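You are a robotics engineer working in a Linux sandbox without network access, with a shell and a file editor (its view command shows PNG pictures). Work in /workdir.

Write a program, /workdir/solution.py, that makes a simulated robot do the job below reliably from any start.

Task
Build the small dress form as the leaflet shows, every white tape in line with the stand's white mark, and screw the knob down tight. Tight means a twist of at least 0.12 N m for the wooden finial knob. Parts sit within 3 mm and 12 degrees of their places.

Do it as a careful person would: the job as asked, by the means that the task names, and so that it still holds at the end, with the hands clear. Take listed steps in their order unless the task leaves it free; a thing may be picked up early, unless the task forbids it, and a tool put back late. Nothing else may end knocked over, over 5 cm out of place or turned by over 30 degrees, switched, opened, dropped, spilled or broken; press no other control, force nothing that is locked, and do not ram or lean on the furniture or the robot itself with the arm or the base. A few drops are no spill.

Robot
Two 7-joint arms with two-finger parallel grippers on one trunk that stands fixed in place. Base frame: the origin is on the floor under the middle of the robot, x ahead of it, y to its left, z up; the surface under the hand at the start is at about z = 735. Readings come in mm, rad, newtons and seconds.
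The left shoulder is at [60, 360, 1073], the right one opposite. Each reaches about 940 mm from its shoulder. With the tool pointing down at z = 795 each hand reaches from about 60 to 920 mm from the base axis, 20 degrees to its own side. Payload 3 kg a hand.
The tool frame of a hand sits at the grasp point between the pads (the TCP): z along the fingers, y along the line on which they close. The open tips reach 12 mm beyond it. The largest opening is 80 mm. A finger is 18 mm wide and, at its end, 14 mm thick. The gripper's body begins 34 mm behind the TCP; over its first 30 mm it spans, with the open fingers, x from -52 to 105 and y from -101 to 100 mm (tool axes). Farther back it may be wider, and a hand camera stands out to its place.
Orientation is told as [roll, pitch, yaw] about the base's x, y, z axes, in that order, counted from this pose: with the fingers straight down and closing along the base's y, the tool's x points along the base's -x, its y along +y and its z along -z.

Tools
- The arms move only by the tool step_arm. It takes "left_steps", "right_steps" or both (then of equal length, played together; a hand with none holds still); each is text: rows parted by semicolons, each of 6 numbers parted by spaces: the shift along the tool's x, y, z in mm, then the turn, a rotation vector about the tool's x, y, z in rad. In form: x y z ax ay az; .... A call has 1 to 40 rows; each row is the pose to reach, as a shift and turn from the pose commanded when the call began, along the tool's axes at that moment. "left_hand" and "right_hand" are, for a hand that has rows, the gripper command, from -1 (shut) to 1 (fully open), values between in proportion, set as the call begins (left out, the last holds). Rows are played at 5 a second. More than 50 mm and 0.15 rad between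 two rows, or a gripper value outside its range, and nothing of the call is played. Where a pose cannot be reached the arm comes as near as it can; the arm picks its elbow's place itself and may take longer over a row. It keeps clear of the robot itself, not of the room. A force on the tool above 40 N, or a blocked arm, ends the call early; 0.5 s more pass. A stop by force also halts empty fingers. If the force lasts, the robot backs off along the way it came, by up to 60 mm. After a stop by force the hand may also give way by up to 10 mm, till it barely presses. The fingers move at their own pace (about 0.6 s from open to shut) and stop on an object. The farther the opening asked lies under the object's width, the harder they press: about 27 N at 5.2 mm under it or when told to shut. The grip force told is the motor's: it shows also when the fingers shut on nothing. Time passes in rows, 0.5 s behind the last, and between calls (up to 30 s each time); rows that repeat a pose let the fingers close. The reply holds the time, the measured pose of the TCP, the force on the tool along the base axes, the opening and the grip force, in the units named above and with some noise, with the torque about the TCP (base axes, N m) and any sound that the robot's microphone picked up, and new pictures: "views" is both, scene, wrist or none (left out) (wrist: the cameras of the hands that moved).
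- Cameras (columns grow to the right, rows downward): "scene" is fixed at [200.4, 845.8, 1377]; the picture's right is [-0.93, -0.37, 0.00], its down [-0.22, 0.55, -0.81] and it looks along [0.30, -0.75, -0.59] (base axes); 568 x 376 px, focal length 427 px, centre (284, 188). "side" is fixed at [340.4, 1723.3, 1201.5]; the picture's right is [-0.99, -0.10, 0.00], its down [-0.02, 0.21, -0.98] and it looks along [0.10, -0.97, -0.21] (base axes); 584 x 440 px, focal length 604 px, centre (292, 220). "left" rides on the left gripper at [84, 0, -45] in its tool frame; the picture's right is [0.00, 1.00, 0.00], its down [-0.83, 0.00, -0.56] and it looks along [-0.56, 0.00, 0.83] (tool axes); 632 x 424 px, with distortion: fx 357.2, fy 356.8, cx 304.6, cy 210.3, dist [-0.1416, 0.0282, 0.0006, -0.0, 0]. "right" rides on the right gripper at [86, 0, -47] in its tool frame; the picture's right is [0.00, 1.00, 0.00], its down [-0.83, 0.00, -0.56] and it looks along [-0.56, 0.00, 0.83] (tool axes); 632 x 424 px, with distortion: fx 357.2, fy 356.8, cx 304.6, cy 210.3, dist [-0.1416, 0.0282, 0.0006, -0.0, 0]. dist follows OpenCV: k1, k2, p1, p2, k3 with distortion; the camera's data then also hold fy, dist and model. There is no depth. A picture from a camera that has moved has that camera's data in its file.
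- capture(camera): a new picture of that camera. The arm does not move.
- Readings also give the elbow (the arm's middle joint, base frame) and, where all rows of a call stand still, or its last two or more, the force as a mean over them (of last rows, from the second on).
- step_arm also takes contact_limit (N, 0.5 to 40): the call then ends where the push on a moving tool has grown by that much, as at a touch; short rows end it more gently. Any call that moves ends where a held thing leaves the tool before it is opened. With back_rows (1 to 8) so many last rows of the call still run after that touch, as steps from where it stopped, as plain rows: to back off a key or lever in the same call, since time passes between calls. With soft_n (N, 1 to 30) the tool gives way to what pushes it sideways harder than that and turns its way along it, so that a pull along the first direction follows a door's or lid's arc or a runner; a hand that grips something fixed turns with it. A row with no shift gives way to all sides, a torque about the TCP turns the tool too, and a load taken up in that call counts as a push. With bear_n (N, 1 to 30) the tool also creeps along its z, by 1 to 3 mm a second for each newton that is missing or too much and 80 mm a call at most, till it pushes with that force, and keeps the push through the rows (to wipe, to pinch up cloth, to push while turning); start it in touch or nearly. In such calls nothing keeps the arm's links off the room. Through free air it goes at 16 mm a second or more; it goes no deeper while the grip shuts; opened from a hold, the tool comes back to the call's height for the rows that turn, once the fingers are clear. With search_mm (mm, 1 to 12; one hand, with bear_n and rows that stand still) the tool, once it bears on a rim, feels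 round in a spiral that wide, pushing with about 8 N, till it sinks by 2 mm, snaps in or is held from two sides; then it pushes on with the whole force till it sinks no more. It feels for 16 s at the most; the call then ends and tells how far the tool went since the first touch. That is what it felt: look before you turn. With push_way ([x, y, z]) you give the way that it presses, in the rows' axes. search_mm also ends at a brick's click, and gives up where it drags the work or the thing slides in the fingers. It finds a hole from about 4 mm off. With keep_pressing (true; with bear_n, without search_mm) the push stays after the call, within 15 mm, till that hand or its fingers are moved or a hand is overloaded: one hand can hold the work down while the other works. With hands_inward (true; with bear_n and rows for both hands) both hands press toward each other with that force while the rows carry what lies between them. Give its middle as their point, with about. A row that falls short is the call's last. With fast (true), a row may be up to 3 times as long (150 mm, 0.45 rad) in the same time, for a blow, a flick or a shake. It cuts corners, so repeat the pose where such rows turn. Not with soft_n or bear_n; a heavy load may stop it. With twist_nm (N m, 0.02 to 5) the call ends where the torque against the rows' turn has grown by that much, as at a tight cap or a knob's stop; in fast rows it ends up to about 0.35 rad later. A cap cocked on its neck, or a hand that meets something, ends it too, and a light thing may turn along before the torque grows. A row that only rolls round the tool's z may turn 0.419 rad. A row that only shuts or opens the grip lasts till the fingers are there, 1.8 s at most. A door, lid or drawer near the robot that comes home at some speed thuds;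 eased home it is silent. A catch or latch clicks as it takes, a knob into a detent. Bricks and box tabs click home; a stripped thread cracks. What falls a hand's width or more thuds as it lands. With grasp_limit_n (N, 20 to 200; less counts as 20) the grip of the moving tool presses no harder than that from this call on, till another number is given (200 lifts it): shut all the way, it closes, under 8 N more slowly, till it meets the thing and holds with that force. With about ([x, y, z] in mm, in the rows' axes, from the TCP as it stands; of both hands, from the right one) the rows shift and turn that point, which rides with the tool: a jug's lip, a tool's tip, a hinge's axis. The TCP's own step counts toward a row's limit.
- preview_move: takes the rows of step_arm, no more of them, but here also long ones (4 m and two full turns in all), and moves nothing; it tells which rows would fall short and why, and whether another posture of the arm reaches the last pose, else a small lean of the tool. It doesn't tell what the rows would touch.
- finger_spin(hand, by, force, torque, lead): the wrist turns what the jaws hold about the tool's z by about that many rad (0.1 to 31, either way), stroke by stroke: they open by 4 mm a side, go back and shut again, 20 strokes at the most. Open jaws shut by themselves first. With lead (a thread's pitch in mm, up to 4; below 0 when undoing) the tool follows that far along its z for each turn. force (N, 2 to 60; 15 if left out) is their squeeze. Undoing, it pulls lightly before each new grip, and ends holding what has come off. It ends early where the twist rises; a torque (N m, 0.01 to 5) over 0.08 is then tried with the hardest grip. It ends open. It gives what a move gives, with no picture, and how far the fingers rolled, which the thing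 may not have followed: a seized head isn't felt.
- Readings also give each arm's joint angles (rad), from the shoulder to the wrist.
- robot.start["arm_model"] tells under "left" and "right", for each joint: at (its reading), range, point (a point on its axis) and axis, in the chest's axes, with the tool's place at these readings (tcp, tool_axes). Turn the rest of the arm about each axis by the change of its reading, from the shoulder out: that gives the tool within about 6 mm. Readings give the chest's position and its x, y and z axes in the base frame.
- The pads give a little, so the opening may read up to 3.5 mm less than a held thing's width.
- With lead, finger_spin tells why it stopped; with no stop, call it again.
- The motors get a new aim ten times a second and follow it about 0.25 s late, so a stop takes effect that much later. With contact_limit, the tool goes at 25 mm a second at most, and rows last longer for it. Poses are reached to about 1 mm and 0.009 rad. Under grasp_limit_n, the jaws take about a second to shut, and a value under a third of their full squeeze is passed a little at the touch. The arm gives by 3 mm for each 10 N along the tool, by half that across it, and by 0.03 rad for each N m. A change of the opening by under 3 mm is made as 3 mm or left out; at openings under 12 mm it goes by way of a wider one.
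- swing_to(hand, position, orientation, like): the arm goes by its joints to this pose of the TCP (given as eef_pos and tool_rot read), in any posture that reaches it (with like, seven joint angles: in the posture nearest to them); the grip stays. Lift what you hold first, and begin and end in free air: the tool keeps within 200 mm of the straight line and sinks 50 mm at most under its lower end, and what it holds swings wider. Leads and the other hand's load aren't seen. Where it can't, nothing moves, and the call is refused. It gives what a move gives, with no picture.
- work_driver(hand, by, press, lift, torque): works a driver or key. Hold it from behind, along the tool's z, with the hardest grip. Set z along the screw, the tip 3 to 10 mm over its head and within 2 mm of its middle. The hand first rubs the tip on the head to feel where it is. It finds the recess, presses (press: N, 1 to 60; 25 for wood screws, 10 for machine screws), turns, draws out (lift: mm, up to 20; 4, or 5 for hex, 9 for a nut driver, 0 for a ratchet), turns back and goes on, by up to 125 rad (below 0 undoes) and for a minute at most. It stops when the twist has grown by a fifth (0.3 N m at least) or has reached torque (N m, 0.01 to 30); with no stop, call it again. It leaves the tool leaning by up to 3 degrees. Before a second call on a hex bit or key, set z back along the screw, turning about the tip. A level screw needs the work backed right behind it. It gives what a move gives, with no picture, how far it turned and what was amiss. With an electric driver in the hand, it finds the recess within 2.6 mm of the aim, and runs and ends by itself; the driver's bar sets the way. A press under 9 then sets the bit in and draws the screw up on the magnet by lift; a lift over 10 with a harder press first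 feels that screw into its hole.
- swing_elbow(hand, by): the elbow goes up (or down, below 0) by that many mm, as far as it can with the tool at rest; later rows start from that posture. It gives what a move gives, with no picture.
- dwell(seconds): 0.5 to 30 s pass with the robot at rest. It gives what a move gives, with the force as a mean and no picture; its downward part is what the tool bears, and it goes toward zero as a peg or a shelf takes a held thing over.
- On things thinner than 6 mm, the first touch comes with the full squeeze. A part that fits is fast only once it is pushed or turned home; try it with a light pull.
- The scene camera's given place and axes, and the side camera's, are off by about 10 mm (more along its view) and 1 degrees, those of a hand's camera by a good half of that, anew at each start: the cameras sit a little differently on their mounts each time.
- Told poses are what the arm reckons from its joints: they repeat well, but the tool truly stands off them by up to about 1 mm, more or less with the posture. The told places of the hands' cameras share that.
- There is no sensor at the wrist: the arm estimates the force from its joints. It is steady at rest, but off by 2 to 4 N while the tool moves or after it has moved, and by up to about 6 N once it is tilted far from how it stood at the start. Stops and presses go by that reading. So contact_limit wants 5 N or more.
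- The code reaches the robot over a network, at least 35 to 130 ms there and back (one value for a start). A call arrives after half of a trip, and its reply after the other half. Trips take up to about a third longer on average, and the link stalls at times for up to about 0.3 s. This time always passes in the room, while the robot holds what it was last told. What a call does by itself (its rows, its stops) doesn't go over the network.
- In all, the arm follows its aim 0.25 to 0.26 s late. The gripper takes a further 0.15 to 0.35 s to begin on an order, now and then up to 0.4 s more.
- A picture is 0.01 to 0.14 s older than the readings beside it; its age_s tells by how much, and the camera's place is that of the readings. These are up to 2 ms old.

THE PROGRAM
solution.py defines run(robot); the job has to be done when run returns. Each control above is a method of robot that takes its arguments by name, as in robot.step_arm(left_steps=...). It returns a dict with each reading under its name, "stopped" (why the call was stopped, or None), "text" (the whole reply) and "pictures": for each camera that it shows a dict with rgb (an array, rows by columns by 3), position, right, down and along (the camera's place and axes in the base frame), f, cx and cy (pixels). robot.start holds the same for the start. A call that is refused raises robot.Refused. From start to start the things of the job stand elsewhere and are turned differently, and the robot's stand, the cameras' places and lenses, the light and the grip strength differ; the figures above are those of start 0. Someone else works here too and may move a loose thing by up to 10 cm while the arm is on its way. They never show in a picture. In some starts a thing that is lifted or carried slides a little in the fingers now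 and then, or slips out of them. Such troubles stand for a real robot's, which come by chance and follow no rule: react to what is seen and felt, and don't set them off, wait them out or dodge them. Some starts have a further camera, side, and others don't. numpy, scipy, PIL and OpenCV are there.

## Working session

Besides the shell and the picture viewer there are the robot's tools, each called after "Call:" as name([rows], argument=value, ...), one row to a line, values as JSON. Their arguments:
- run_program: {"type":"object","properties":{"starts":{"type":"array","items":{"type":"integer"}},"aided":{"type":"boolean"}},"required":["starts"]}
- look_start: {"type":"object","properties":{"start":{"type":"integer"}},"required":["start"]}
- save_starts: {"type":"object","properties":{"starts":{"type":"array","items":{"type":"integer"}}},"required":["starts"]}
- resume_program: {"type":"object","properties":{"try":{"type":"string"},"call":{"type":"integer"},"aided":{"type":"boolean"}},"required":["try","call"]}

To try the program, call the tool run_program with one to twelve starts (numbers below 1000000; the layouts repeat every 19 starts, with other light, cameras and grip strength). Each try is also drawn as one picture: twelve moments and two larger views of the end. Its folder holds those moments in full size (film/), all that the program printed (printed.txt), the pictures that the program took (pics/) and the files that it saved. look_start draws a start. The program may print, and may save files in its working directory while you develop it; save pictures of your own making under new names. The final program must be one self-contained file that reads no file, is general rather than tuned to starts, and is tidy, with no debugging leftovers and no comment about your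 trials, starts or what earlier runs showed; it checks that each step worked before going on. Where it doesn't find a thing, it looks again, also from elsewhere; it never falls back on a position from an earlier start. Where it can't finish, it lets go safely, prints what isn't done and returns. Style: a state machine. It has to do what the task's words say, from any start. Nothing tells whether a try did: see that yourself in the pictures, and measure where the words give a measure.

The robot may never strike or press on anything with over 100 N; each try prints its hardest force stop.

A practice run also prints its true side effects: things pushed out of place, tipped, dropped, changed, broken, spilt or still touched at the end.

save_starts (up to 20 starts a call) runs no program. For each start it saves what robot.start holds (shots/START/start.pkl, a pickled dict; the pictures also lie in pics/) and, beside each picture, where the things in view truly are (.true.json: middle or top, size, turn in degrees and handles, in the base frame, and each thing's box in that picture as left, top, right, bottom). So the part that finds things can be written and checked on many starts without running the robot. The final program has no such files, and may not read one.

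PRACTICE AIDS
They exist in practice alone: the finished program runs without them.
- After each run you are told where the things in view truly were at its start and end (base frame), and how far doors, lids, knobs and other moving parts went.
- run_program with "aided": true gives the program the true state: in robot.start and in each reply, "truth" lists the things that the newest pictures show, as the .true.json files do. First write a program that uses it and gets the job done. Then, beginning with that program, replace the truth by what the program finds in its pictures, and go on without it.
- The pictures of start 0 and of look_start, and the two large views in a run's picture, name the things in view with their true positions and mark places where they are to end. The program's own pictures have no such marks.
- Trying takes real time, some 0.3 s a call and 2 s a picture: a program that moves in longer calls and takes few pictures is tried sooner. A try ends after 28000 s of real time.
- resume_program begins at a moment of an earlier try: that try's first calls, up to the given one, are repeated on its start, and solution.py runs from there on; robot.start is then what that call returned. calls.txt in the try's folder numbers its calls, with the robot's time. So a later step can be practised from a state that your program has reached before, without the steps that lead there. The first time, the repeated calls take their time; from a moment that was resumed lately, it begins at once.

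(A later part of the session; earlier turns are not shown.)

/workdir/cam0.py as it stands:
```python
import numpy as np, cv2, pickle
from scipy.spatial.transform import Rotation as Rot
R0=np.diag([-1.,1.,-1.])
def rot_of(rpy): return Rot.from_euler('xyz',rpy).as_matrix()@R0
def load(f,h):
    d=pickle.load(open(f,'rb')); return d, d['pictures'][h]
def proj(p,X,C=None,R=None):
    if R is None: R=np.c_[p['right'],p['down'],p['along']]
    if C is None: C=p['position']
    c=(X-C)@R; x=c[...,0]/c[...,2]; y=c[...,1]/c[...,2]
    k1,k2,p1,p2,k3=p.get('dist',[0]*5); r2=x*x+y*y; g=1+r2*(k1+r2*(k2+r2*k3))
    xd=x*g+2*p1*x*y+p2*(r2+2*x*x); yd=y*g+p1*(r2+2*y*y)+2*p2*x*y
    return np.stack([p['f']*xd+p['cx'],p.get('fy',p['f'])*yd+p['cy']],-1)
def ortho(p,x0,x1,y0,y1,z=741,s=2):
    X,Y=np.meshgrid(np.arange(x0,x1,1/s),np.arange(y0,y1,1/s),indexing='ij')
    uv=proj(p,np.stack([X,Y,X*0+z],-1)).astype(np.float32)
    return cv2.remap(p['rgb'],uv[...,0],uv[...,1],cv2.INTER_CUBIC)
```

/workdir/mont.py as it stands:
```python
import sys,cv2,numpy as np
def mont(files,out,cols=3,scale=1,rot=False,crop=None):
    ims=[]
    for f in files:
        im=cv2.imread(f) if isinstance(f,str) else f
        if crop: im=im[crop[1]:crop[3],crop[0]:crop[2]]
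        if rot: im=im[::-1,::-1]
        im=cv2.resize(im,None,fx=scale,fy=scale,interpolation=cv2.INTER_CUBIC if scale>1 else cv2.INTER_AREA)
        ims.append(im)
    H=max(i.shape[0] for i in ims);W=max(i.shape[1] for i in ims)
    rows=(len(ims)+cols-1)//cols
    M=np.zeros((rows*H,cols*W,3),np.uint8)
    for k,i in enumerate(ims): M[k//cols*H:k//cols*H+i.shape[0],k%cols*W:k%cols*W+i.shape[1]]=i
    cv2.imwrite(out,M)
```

View /workdir/tmp/a.png

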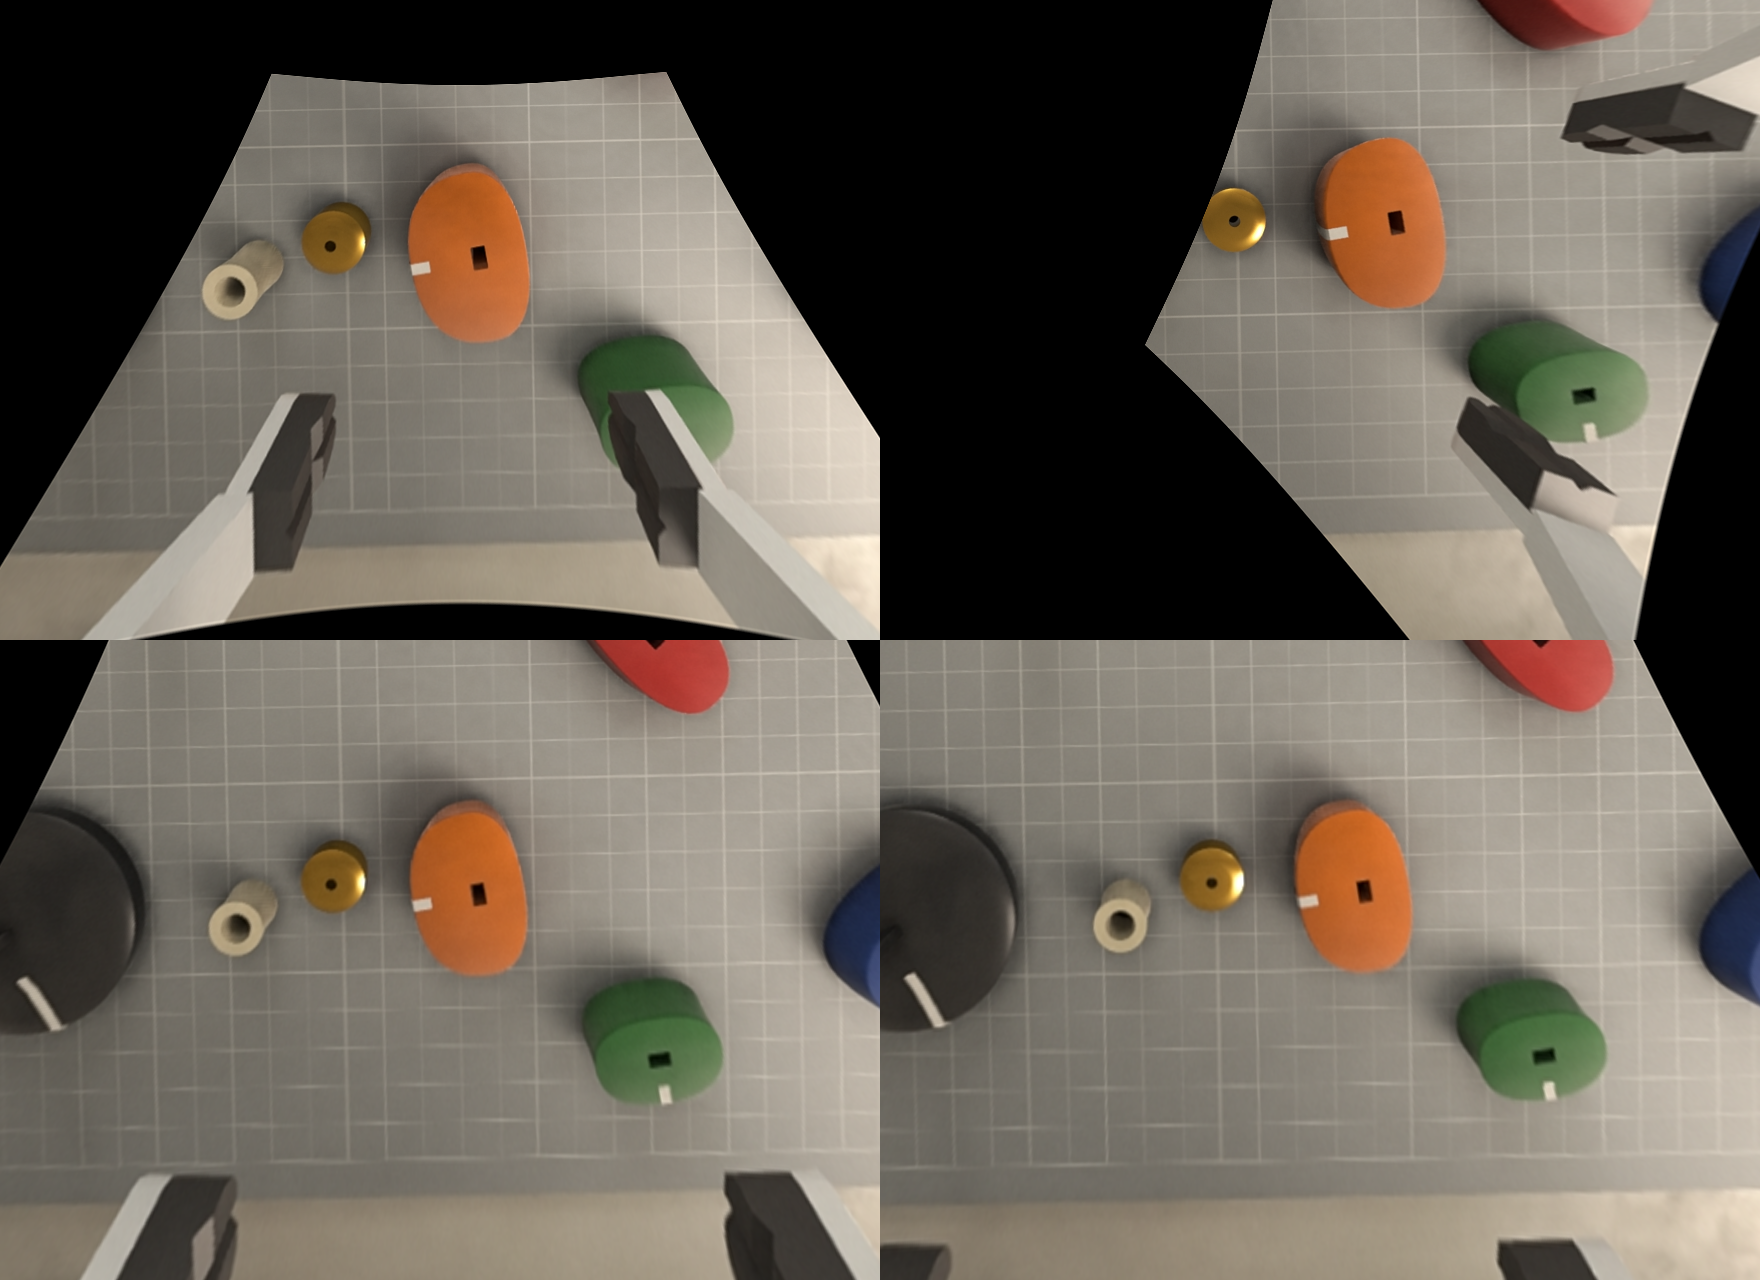

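```bash
cd /workdir; cat > gridcal.py <<'EOF'
import glob,sys
from cam0 import *
from scipy.optimize import least_squares
from scipy import ndimage as ndi
def ridges(rgb):
    g=cv2.cvtColor(rgb,cv2.COLOR_RGB2GRAY).astype(np.float32)
    L=np.log(g+5); s=1.3
    gx=ndi.gaussian_filter(L,s,order=(0,1)); gy=ndi.gaussian_filter(L,s,order=(1,0))
    xx=ndi.gaussian_filter(L,s,order=(0,2)); yy=ndi.gaussian_filter(L,s,order=(2,0)); xy=ndi.gaussian_filter(L,s,order=(1,1))
    tr=(xx+yy)/2; df=np.sqrt(((xx-yy)/2)**2+xy**2); l1=tr-df; l2=tr+df
    a=0.5*np.arctan2(2*xy,xx-yy)+np.pi/2; nx,ny=np.cos(a),np.sin(a)
    t=-(gx*nx+gy*ny)/np.minimum(l1,-1e-9)
    f=cv2.blur(rgb,(5,5)).astype(np.float32); sat=(f.max(2)-f.min(2))/(f.max(2)+1)
    grey=cv2.erode(((sat<0.2)&(g>50)).astype(np.uint8),np.ones((7,7)))>0
    m=(l1<-0.008)&(np.abs(l2)<-0.3*l1)&(np.abs(t)<0.55)&grey
    m[:5]=m[-5:]=False; m[:,:5]=m[:,-5:]=False; m[325:]=False
    v,u=np.nonzero(m)
    return np.c_[u+(t*nx)[m],v+(t*ny)[m]],np.c_[nx[m],ny[m]]
def rays(p,uv,dk=np.zeros(6)):
    K=np.array([[p['f']*(1+dk[0]),0,p['cx']+dk[2]],[0,p['fy']*(1+dk[1]),p['cy']+dk[3]],[0,0,1]])
    D=np.array(p['dist'])+np.r_[dk[4],dk[5],0,0,0]
    n=cv2.undistortPointsIter(uv.reshape(-1,1,2).astype(float),K,D,None,None,(3,12,1e-7)).reshape(-1,2)
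    return np.c_[n,np.ones(len(n))]
def campose(p,x):
    R=np.c_[p['right'],p['down'],p['along']]; u,_,vt=np.linalg.svd(R); R=u@vt
    return p['position']+R@x[:3], R@Rot.from_rotvec(x[3:6]).as_matrix()
def hit(C,R,r,z=741):
    d=r@R.T; t=(z-C[2])/d[:,2]; return C[:2]+d[:,:2]*t[:,None],t
if __name__=='__main__':
  out={}
  for h in ['left','right']:
    V=[]
    for f in sorted(glob.glob('runs/004_start0/*.pkl')):
        d=pickle.load(open(f,'rb'))
        if h not in d['pictures']: continue
        p=d['pictures'][h]; uv,n=ridges(p['rgb'])
        C,R=campose(p,np.zeros(6)); X,t=hit(C,R,rays(p,uv)); X2,_=hit(C,R,rays(p,uv+np.c_[-n[:,1],n[:,0]]))
        dd=X2-X; ang=np.arctan2(dd[:,1],dd[:,0])-np.radians(1)
        ok=(np.abs(X[:,0]-482)<160)&(np.abs(X[:,1]-45)<420)&(t>0)&(t<330)&(np.abs(np.sin(2*ang))<0.2)
        ax=(np.abs(np.cos(ang))>0.7).astype(int)
        idx=np.nonzero(ok)[0]; idx=idx[np.random.default_rng(0).permutation(len(idx))[:500]]
        V.append(dict(f=f,p=p,uv=uv[idx],ax=ax[idx],r=rays(p,uv[idx]),d=d))
    def G(v,x,g,r=None):
        C,R=campose(v['p'],x); X,t=hit(C,R,v['r'] if r is None else r)
        c,s=np.cos(g[0]),np.sin(g[0]); Y=(X-[482,45])@np.array([[c,-s],[s,c]])
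        return Y[np.arange(len(Y)),v['ax']],t
    g=np.array([np.radians(1),0,0,18.7,18.7])
    for a in (0,1):
        y=np.concatenate([G(v,np.zeros(6),g)[0][v['ax']==a] for v in V])
        P=np.arange(15,25,0.005); S=np.array([np.exp(2j*np.pi*y/q).mean() for q in P]); k=np.abs(S).argmax()
        g[3+a]=P[k]; g[1+a]=np.angle(S[k])/2/np.pi*P[k]; print(h,a,P[k],abs(S[k]),g[1+a])
    def res1(v,x,g,r=None):
        y,t=G(v,x,g,r); P=g[3+v['ax']]; e=(y-g[1+v['ax']]+P/2)%P-P/2
        return e/t*357
    for fs in (4,1,0.5):
        o=least_squares(lambda z:np.concatenate([res1(v,z[:6],z[6:]) for v in V]),np.r_[np.zeros(6),g] if fs==4 else o.x,loss='cauchy',f_scale=fs,x_scale=[1,1,1,.003,.003,.003,.003,1,1,.05,.05])
    x,g=o.x[:6],o.x[6:]; print(h,'handeye',x[:3].round(2),np.degrees(x[3:]).round(3),'grid',g.round(4),'med',np.median(np.abs(o.fun)))
    for v in V:
        o=least_squares(lambda z:res1(v,z,g),x,loss='cauchy',f_scale=0.5,x_scale=[1,1,1,.003,.003,.003])
        C0,Ra=campose(v['p'],x); C1,Rb=campose(v['p'],o.x); v['x']=o.x
        out[v['f']]=(C1,Rb,C0,Ra)
        print(v['f'][16:].ljust(16),len(v['ax']),(C1-C0).round(2),np.degrees(Rot.from_matrix(Rb@Ra.T).as_rotvec()).round(3),np.median(np.abs(o.fun)).round(3))
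    # intrinsics
    def rr(z): return np.concatenate([res1(v,z[6+6*i:12+6*i],g,rays(v['p'],v['uv'],z[:6])) for i,v in enumerate(V[::2])])
    o=least_squares(rr,np.r_[np.zeros(6),np.concatenate([v['x'] for v in V[::2]])],loss='cauchy',f_scale=0.4,x_scale='jac',max_nfev=15)
    print('intr',o.x[:6].round(4),np.median(np.abs(o.fun)))
  pickle.dump(out,open('tmp/gridposes.pkl','wb'))
EOF
time python3 gridcal.py
```

```text
left 0 18.490000000000546 0.4046287318571495 -8.155499160685231
left 1 20.1050000000008 0.1381859507210865 -9.148707920676161
left handeye [-1.35  1.26  0.61] [ 0.355 -0.487  0.7  ] grid [ 4.00000e-03 -1.06013e+01 -1.18179e+01  1.84309e+01  2.01592e+01] med 5.858611442051404
blue_0.pkl       500 [-1.45  5.38 -0.69] [-0.446 -0.738 -0.148] 0.52
blue_1.pkl       500 [ 4.93 -2.34 -0.28] [ 0.633 -0.144  0.012] 0.218
blue_2.pkl       500 [ 3.44  5.64 -6.11] [ 0.001 -0.398 -0.036] 0.401
blue_3.pkl       500 [ 1.81  4.32 -6.27] [-4.324 -0.992  0.821] 0.754
column_0.pkl     500 [-6.28  0.28 -2.23] [ 0.04  -0.906  0.035] 0.397
column_1.pkl     500 [  4.14 -13.02   5.03] [3.475 2.388 2.005] 0.8
column_2.pkl     500 [-1.03 -0.82  0.68] [-0.18   0.629 -0.231] 0.546
column_3.pkl     500 [-0.13  1.86 -0.68] [-0.814 -0.165 -0.041] 0.413
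feltneck_0.pkl   500 [-3.14  9.04 -2.32] [ 0.028 -0.675  0.027] 0.382
feltneck_1.pkl   500 [-0.9  -0.91 -2.36] [ 0.507 -0.431  0.046] 0.387
feltneck_2.pkl   500 [ 2.08  7.41 -8.57] [ 0.087 -0.46   0.016] 0.334
feltneck_3.pkl   500 [-0.88 -5.07 -2.25] [-0.416 -0.517  0.058] 0.426
green_0.pkl      500 [-6.83 -3.51 -0.78] [ 0.146 -0.944  0.158] 0.403
green_1.pkl      500 [-0.53 -1.1  -0.45] [ 0.612 -0.283  0.056] 0.374
green_2.pkl      500 [-1.97 -3.6  -6.83] [ 0.128 -0.556  0.073] 0.331
green_3.pkl      500 [-0.99  1.31 -0.26] [-0.633 -0.416  0.075] 0.258
neckcap_0.pkl    500 [-1.36  0.63 -1.81] [-0.006 -0.599  0.029] 0.428
neckcap_1.pkl    500 [ 0.61 -0.34 -2.02] [ 0.424 -0.419  0.023] 0.505
neckcap_2.pkl    500 [ 2.86  6.37 -8.88] [ 0.011 -0.561  0.021] 0.399
neckcap_3.pkl    500 [ 0.71 -8.06 -2.02] [-0.448 -0.483  0.074] 0.342
orange_0.pkl     500 [-1.76 -0.79 -1.3 ] [ 0.205 -0.954  0.091] 0.586
orange_1.pkl     500 [ 5.32 -1.62 -0.63] [ 0.732 -0.09   0.036] 0.419
orange_2.pkl     500 [ 3.47 -0.73 -6.48] [ 0.101 -0.452  0.001] 0.408
orange_3.pkl     500 [ 4.71  1.09 -0.38] [-0.578 -0.247  0.021] 0.239
red_0.pkl        500 [-9.22 -0.77 -0.6 ] [ 0.04  -0.757  0.001] 0.379
red_1.pkl        500 [-3.14 -2.44 -0.55] [ 0.512 -0.23   0.01 ] 0.211
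red_2.pkl        500 [-3.17 -1.88 -1.88] [0.004 0.29  0.003] 0.644
red_3.pkl        500 [-3.18  1.88 -0.22] [-0.722 -0.319  0.023] 0.556
intr [ 0.0721  0.1088 -1.1487  0.2652 -0.0223  0.01  ] 0.4149075545878972
right 0 19.950000000000774 0.9007514448072561 -0.7177317116475364
right 1 20.025000000000787 0.874022493165603 -0.2901451233629887
right handeye [ 0.24 -2.29 -1.37] [-0.083 -0.131  0.006] grid [ 9.90000e-03 -6.64000e-01 -1.13620e+00  2.00084e+01  1.99918e+01] med 0.42613446049373105
knob_0.pkl       500 [-0.53  0.08 -0.31] [-0.027 -0.138 -0.026] 0.257
knob_1.pkl       500 [-0.33  0.37  0.13] [-0.105 -0.046 -0.038] 0.196
knob_2.pkl       500 [-0.15  0.94 -0.03] [-0.082 -0.043 -0.06 ] 0.222
knob_3.pkl       500 [ 0.13  0.34 -0.1 ] [-0.029  0.035 -0.047] 0.226
pink_0.pkl       500 [-0.6   0.26 -0.38] [-0.134 -0.124 -0.069] 0.197
pink_1.pkl       500 [-0.29 -0.15 -0.31] [-0.03  -0.087 -0.022] 0.196
pink_2.pkl       500 [0.16 0.29 0.13] [-0.094  0.082 -0.059] 0.217
pink_3.pkl       500 [ 0.4  -0.22 -0.36] [ 0.049  0.193 -0.012] 0.271
purple_0.pkl     500 [-0.04 -0.16  0.67] [-0.032 -0.058 -0.099] 0.254
purple_1.pkl     500 [-0.4  -0.19  0.66] [-0.097 -0.105 -0.087] 0.232
purple_2.pkl     500 [-0.47 -0.15  0.62] [-0.077 -0.069 -0.097] 0.24
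purple_3.pkl     500 [ 0.25 -0.05  0.53] [-0.055  0.002 -0.143] 0.251
teal_0.pkl       500 [-0.44  0.19 -0.36] [-0.069 -0.089 -0.012] 0.278
teal_1.pkl       500 [-0.14  0.4  -0.23] [-0.061 -0.088 -0.   ] 0.187
teal_2.pkl       500 [-0.02  0.74 -0.24] [-0.048 -0.055 -0.03 ] 0.223
teal_3.pkl       500 [-0.19  0.07 -0.44] [-0.001 -0.125  0.01 ] 0.217
yellow_0.pkl     500 [-0.11  0.24  0.09] [-0.013 -0.04  -0.087] 0.251
yellow_1.pkl     500 [-0.4   0.05  0.29] [ 0.001 -0.156 -0.004] 0.265
yellow_2.pkl     500 [-0.36  0.52  0.07] [-0.09  -0.039 -0.048] 0.244
yellow_3.pkl     500 [-0.01 -0.14  0.1 ] [0.035 0.019 0.024] 0.203
intr [ 0.1447  0.2234 -2.106   0.2714 -0.0459  0.0217] 0.21741679125272875
real	0m12.927s
user	0m18.645s
sys	0m0.362s
```

```bash
cd /workdir; python3 - <<'EOF'
s=open('gridcal.py').read()
old=s[s.index("    g=np.array([np.radians(1),0,0,18.7,18.7])"):s.index("    def res1")]
new='''    rng=np.random.default_rng(0)
    def coh(x,th):
        ys=[G(v,x,[th])[0] for v in V]; y=np.concatenate(ys); ax=np.concatenate([v['ax'] for v in V])
        S=[np.exp(2j*np.pi*y[ax==a]/20).mean() for a in (0,1)]
        return abs(S[0])+abs(S[1]),np.angle(S)/2/np.pi*20
    best=max([(coh(x,0.01)[0],tuple(x)) for x in rng.normal(size=(400,6))*[4,4,6,.008,.008,.008]]); x0=np.array(best[1]); print(best)
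    g=np.r_[0.01,coh(x0,0.01)[1],20,20]
'''
s=s.replace(old,new).replace("np.r_[np.zeros(6),g] if fs==4","np.r_[x0,g] if fs==4").replace("for fs in (4,1,0.5)","for fs in (4,2,1,0.5)").replace("P=g[3+v['ax']]","P=20")
s=s[:s.index("    # intrinsics")]+'''    def rr(z): return np.concatenate([res1(v,z[6:12],np.r_[z[12:15],20,20],rays(v['p'],v['uv'],z[:6])) for i,v in enumerate(V)])
    o=least_squares(rr,np.r_[np.zeros(6),x,g[:3]],loss='cauchy',f_scale=0.4,x_scale='jac',max_nfev=25)
    print('intr',o.x.round(4),np.median(np.abs(o.fun)))
  pickle.dump(out,open('tmp/gridposes.pkl','wb'))
'''
open('gridcal.py','w').write(s)
EOF
time python3 gridcal.py
```

```text
(np.float64(1.4636748682770586), (np.float64(-2.1121384811366224), np.float64(-2.91274176899303), np.float64(-11.371244897284619), np.float64(0.0015929248697321165), np.float64(0.006768128932913565), np.float64(-0.0017867976858523503)))
left handeye [ 639.9  -356.58 -324.05] [-46.13  -47.594  22.576] grid [ 3.880000e-02 -1.553711e+02  6.043285e+02  2.000000e+01  2.000000e+01] med 1.3350764895858815
blue_0.pkl       500 [-1.47 -0.14 -0.28] [-0.     0.001  0.076] 1.929
blue_1.pkl       500 [ 3.39 -2.66 -0.91] [-0.013  0.004  0.029] 2.505
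blue_2.pkl       500 [1.46 0.36 0.21] [-0.     0.001 -0.019] 1.072
blue_3.pkl       500 [-0.88  4.73  0.13] [ 0.  0. -0.] 0.924
column_0.pkl     500 [7.91 6.48 0.2 ] [-0.001  0.001 -0.046] 0.625
column_1.pkl     500 [-1.64  0.14  0.45] [ 0.001 -0.     0.014] 1.26
column_2.pkl     500 [ 4.47  7.55 -0.29] [-0.001  0.    -0.   ] 0.444
column_3.pkl     500 [1.35 1.81 0.12] [ 0.    -0.     0.038] 1.367
feltneck_0.pkl   500 [0.31 1.48 0.4 ] [-0.     0.    -0.087] 1.456
feltneck_1.pkl   500 [-1.39  1.06 -0.  ] [-0.001  0.    -0.012] 1.367
feltneck_2.pkl   500 [34.18 38.85 14.55] [-0.152  0.374 -3.143] 1.162
feltneck_3.pkl   500 [ 368.91 -174.96   60.36] [ -24.379   -8.91  -129.605] 1.21
green_0.pkl      500 [ 3.47  0.63 -0.28] [-0.025 -0.025  0.39 ] 1.473
green_1.pkl      500 [-0.18  0.77  0.02] [-0.    -0.001  0.037] 1.563
green_2.pkl      500 [ 1.08 -2.02 -0.19] [-0.    -0.001  0.026] 0.826
green_3.pkl      500 [ 1.34 -0.66  0.35] [ 0.     0.    -0.211] 1.697
neckcap_0.pkl    500 [-0.03 -1.99 -0.07] [-0.     0.    -0.001] 1.645
neckcap_1.pkl    500 [-0.84  0.69 -0.02] [ 0.    -0.     0.014] 1.387
neckcap_2.pkl    500 [-2.15 -1.08 -0.07] [ 0.    -0.     0.089] 1.329
neckcap_3.pkl    500 [-1.31 -4.54  0.61] [ 0.     0.    -0.025] 1.103
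orange_0.pkl     500 [ 5.19 -0.63 -0.01] [-0.     0.     0.011] 1.827
orange_1.pkl     500 [-3.26  0.6  -0.5 ] [ 0. -0.  0.] 1.837
orange_2.pkl     500 [-5.18  4.97 -1.26] [ 0.001 -0.001  0.154] 1.152
orange_3.pkl     500 [ 2.12 -4.68 -0.44] [ 0.001  0.    -0.013] 1.501
red_0.pkl        500 [ 1.09 -1.28 -0.08] [-0.    -0.001  0.095] 1.196
red_1.pkl        500 [ 1.39 -1.79  0.68] [0.    0.    0.002] 1.578
red_2.pkl        500 [ 1.86 -1.86  0.02] [-0.  0. -0.] 0.533
red_3.pkl        500 [-0.72  0.09 -0.23] [ 0.  0. -0.] 1.671
intr [-0.000000e+00 -0.000000e+00  0.000000e+00  0.000000e+00 -0.000000e+00
 -0.000000e+00  6.400035e+02 -3.565682e+02 -3.240425e+02 -8.051000e-01
 -8.307000e-01  3.940000e-01  3.880000e-02 -1.553785e+02  6.044150e+02] 1.3363495686941944
(np.float64(1.9560254115537568), (np.float64(0.3325775759108055), np.float64(-1.4780208076157937), np.float64(-0.48579047140265974), np.float64(0.00045995663260727833), np.float64(-0.0006934114301313829), np.float64(0.0007461907255459332)))
right handeye [ 0.21 -2.27 -1.39] [-0.079 -0.124  0.009] grid [ 9.9000e-03 -6.7840e-01 -1.0281e+00  2.0000e+01  2.0000e+01] med 0.4403186943808317
knob_0.pkl       500 [-0.44  0.19 -0.25] [-0.044 -0.104 -0.037] 0.229
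knob_1.pkl       500 [-0.3  0.4  0.1] [-0.097 -0.039 -0.045] 0.201
knob_2.pkl       500 [-0.03  0.98  0.07] [-0.084 -0.017 -0.064] 0.218
knob_3.pkl       500 [ 0.18  0.44 -0.14] [-0.052  0.046 -0.048] 0.206
pink_0.pkl       500 [-0.58  0.32 -0.34] [-0.147 -0.081 -0.073] 0.181
pink_1.pkl       500 [-0.42 -0.16 -0.39] [-0.003 -0.112 -0.034] 0.204
pink_2.pkl       500 [0.23 0.32 0.21] [-0.1    0.116 -0.06 ] 0.218
pink_3.pkl       500 [ 0.3  -0.14 -0.42] [0.017 0.177 0.   ] 0.273
purple_0.pkl     500 [-0.01 -0.23  0.64] [-0.018 -0.038 -0.092] 0.245
purple_1.pkl     500 [-0.48 -0.25  0.54] [-0.07  -0.119 -0.098] 0.224
purple_2.pkl     500 [-0.37 -0.28  0.58] [-0.056 -0.045 -0.087] 0.236
purple_3.pkl     500 [ 0.23 -0.11  0.47] [-0.054  0.009 -0.136] 0.234
teal_0.pkl       500 [-0.36  0.3  -0.26] [-0.08  -0.057 -0.019] 0.272
teal_1.pkl       500 [-0.08  0.45 -0.18] [-0.06  -0.07  -0.006] 0.198
teal_2.pkl       500 [ 0.12  0.84 -0.05] [-0.058 -0.017 -0.034] 0.224
teal_3.pkl       500 [-0.06  0.15 -0.34] [-0.004 -0.076  0.013] 0.218
yellow_0.pkl     500 [-0.02  0.18  0.14] [-0.009 -0.009 -0.078] 0.254
yellow_1.pkl     500 [-0.35 -0.03  0.23] [ 0.023 -0.152  0.002] 0.273
yellow_2.pkl     500 [-0.21  0.41  0.19] [-0.082 -0.003 -0.036] 0.24
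yellow_3.pkl     500 [ 0.06 -0.08  0.03] [0.003 0.031 0.005] 0.203
intr [ 1.5000e-03  5.0000e-04 -1.3113e+00  1.9840e-01 -1.8000e-03  1.1000e-03
  3.8800e-02 -2.2231e+00 -1.5252e+00 -1.7000e-03 -4.6000e-03  3.0000e-04
  9.8000e-03 -6.7670e-01 -1.0369e+00] 0.4315454022934865
real	0m21.055s
user	0m36.820s
sys	0m0.240s
```

```bash
cd /workdir; python3 - <<'EOF'
s=open('gridcal.py').read()
s=s.replace("rng.normal(size=(400,6))*[4,4,6,.008,.008,.008]]); x0=np.array(best[1]); print(best)","rng.normal(size=(400,6))*[4,4,6,.008,.008,.008]]); x0=np.array(best[1]); print(best)\n    from scipy.optimize import minimize\n    sc=np.array([1,1,1,.003,.003,.003]); x0=minimize(lambda z:-coh(z*sc,0.01)[0],x0/sc,method='Powell').x*sc; print(x0,coh(x0,0.01))")
s=s.replace("np.concatenate([res1(v,z[:6],z[6:]) for v in V]),np.r_[x0,g]","np.concatenate([res1(v,z[:6],z[6:]) for v in V]+[z[9:]-20]),np.r_[x0,g]").replace("for fs in (4,2,1,0.5)","for fs in (1,0.5)").replace("if fs==4","if fs==1")
open('gridcal.py','w').write(s)
EOF
time python3 gridcal.py | head -36
```

```text
(np.float64(1.4636748682770586), (np.float64(-2.1121384811366224), np.float64(-2.91274176899303), np.float64(-11.371244897284619), np.float64(0.0015929248697321165), np.float64(0.006768128932913565), np.float64(-0.0017867976858523503)))
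[-2.32911208e+00 -6.52591533e+00 -1.61156892e+01 -5.19211106e-03
 -2.30204316e-03  6.66350139e-03] (np.float64(1.9779013145515936), array([0.09296644, 0.66187173]))
left handeye [ -2.55  -6.58 -16.19] [-0.328 -0.074  0.307] grid [1.270e-02 6.390e-01 6.491e-01 2.000e+01 2.000e+01] med 0.43440143847454105
blue_0.pkl       500 [-0.27 -0.25 -0.49] [-0.117 -0.193 -0.029] 0.24
blue_1.pkl       500 [-0.02  0.05  0.09] [-0.157 -0.035 -0.051] 0.191
blue_2.pkl       500 [-0.36 -0.09 -0.07] [ 0.001 -0.052 -0.008] 0.257
blue_3.pkl       500 [0.48 0.47 0.04] [-0.163  0.095 -0.081] 0.289
column_0.pkl     500 [0.13 0.26 0.3 ] [-0.027  0.097  0.019] 0.25
column_1.pkl     500 [0.21 0.27 0.2 ] [-0.079  0.091 -0.064] 0.245
column_2.pkl     500 [ 0.3   0.33 -0.01] [-0.01   0.022 -0.051] 0.244
column_3.pkl     500 [0.29 0.39 0.24] [-0.1    0.112 -0.024] 0.238
feltneck_0.pkl   500 [0.37 0.42 0.56] [-0.074  0.104 -0.021] 0.295
feltneck_1.pkl   500 [0.01 0.51 0.31] [-0.103  0.034 -0.035] 0.247
feltneck_2.pkl   500 [0.58 0.54 0.1 ] [-0.07   0.04  -0.067] 0.217
feltneck_3.pkl   500 [0.34 0.54 0.03] [-0.085  0.016 -0.056] 0.249
green_0.pkl      500 [-0.09  0.2  -0.04] [-0.06  -0.114  0.011] 0.216
green_1.pkl      500 [-0.22  0.17 -0.07] [-0.127 -0.086 -0.021] 0.203
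green_2.pkl      500 [-0.12  0.25 -0.22] [-0.041 -0.044 -0.021] 0.203
green_3.pkl      500 [-0.17 -0.14  0.09] [ 0.011 -0.041  0.016] 0.255
neckcap_0.pkl    500 [0.25 0.39 0.33] [-0.11   0.049 -0.032] 0.31
neckcap_1.pkl    500 [-0.08  0.41  0.29] [-0.104  0.047 -0.022] 0.234
neckcap_2.pkl    500 [0.22 0.76 0.22] [-0.112  0.098 -0.043] 0.229
neckcap_3.pkl    500 [0.15 0.61 0.06] [-0.097  0.054 -0.029] 0.177
orange_0.pkl     500 [-0.28  0.49 -0.28] [-0.055  0.021 -0.064] 0.287
orange_1.pkl     500 [-0.02  0.3  -0.27] [-0.014  0.039 -0.04 ] 0.193
orange_2.pkl     500 [-0.18  0.55 -0.13] [-0.034  0.033 -0.073] 0.218
orange_3.pkl     500 [-0.07  0.4  -0.11] [ 0.017  0.086 -0.051] 0.191
red_0.pkl        500 [-0.36  0.23 -0.59] [-0.031 -0.146 -0.025] 0.296
red_1.pkl        500 [-0.56  0.56 -0.14] [-0.133 -0.06  -0.054] 0.169
red_2.pkl        500 [-0.    0.   -0.13] [-0.001 -0.017  0.023] 0.253
red_3.pkl        500 [-0.23 -0.07 -0.  ] [-0.014 -0.028  0.009] 0.264
intr [ 1.00000e-03  1.10000e-03 -1.74240e+00 -5.10000e-02 -5.00000e-04
  3.00000e-04 -2.75870e+00 -6.58340e+00 -1.63577e+01 -5.70000e-03
 -4.70000e-03  5.50000e-03  1.27000e-02  6.46100e-01  6.71300e-01] 0.42681304802665454
(np.float64(1.9560254115537568), (np.float64(0.3325775759108055), np.float64(-1.4780208076157937), np.float64(-0.48579047140265974), np.float64(0.00045995663260727833), np.float64(-0.0006934114301313829), np.float64(0.0007461907255459332)))
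real	0m7.139s
user	0m9.357s
sys	0m0.188s
```

```bash
cd /workdir; python3 -c "
from cam0 import *
from mont import mont
import json
T={t['name']:t for t in json.load(open('shots/0/pics/000_scene.true.json'))['things']}
P=pickle.load(open('tmp/gridposes.pkl','rb'))
ims=[]
for n,k in [('purple','purple felt slice'),('blue','blue felt slice'),('teal','teal felt slice'),('green','green felt slice'),('yellow','yellow felt slice'),('orange','orange felt slice'),('red','red felt slice'),('pink','pink felt slice'),('column','turned column'),('feltneck','cream felt neck'),('neckcap','brass neck cap'),('knob','wooden finial knob')]:
    for i in (0,1,3):
        f='runs/004_start0/%s_%d.pkl'%(n,i); d=pickle.load(open(f,'rb')); p=list(d['pictures'].values())[0]
        u,v=proj(p,np.array(T[k]['centre']),*P[f][:2])
        w=130 if 'slice' in k else 70
        ims.append(cv2.resize(cv2.getRectSubPix(p['rgb'],(2*w,2*w),(u,v))[::-1,::-1,::-1],(300,300),interpolation=cv2.INTER_CUBIC))
mont(ims[:24],'tmp/a.png',6,1); mont(ims[24:],'tmp/b.png',6,1)
"
```

```text
(no output)
```

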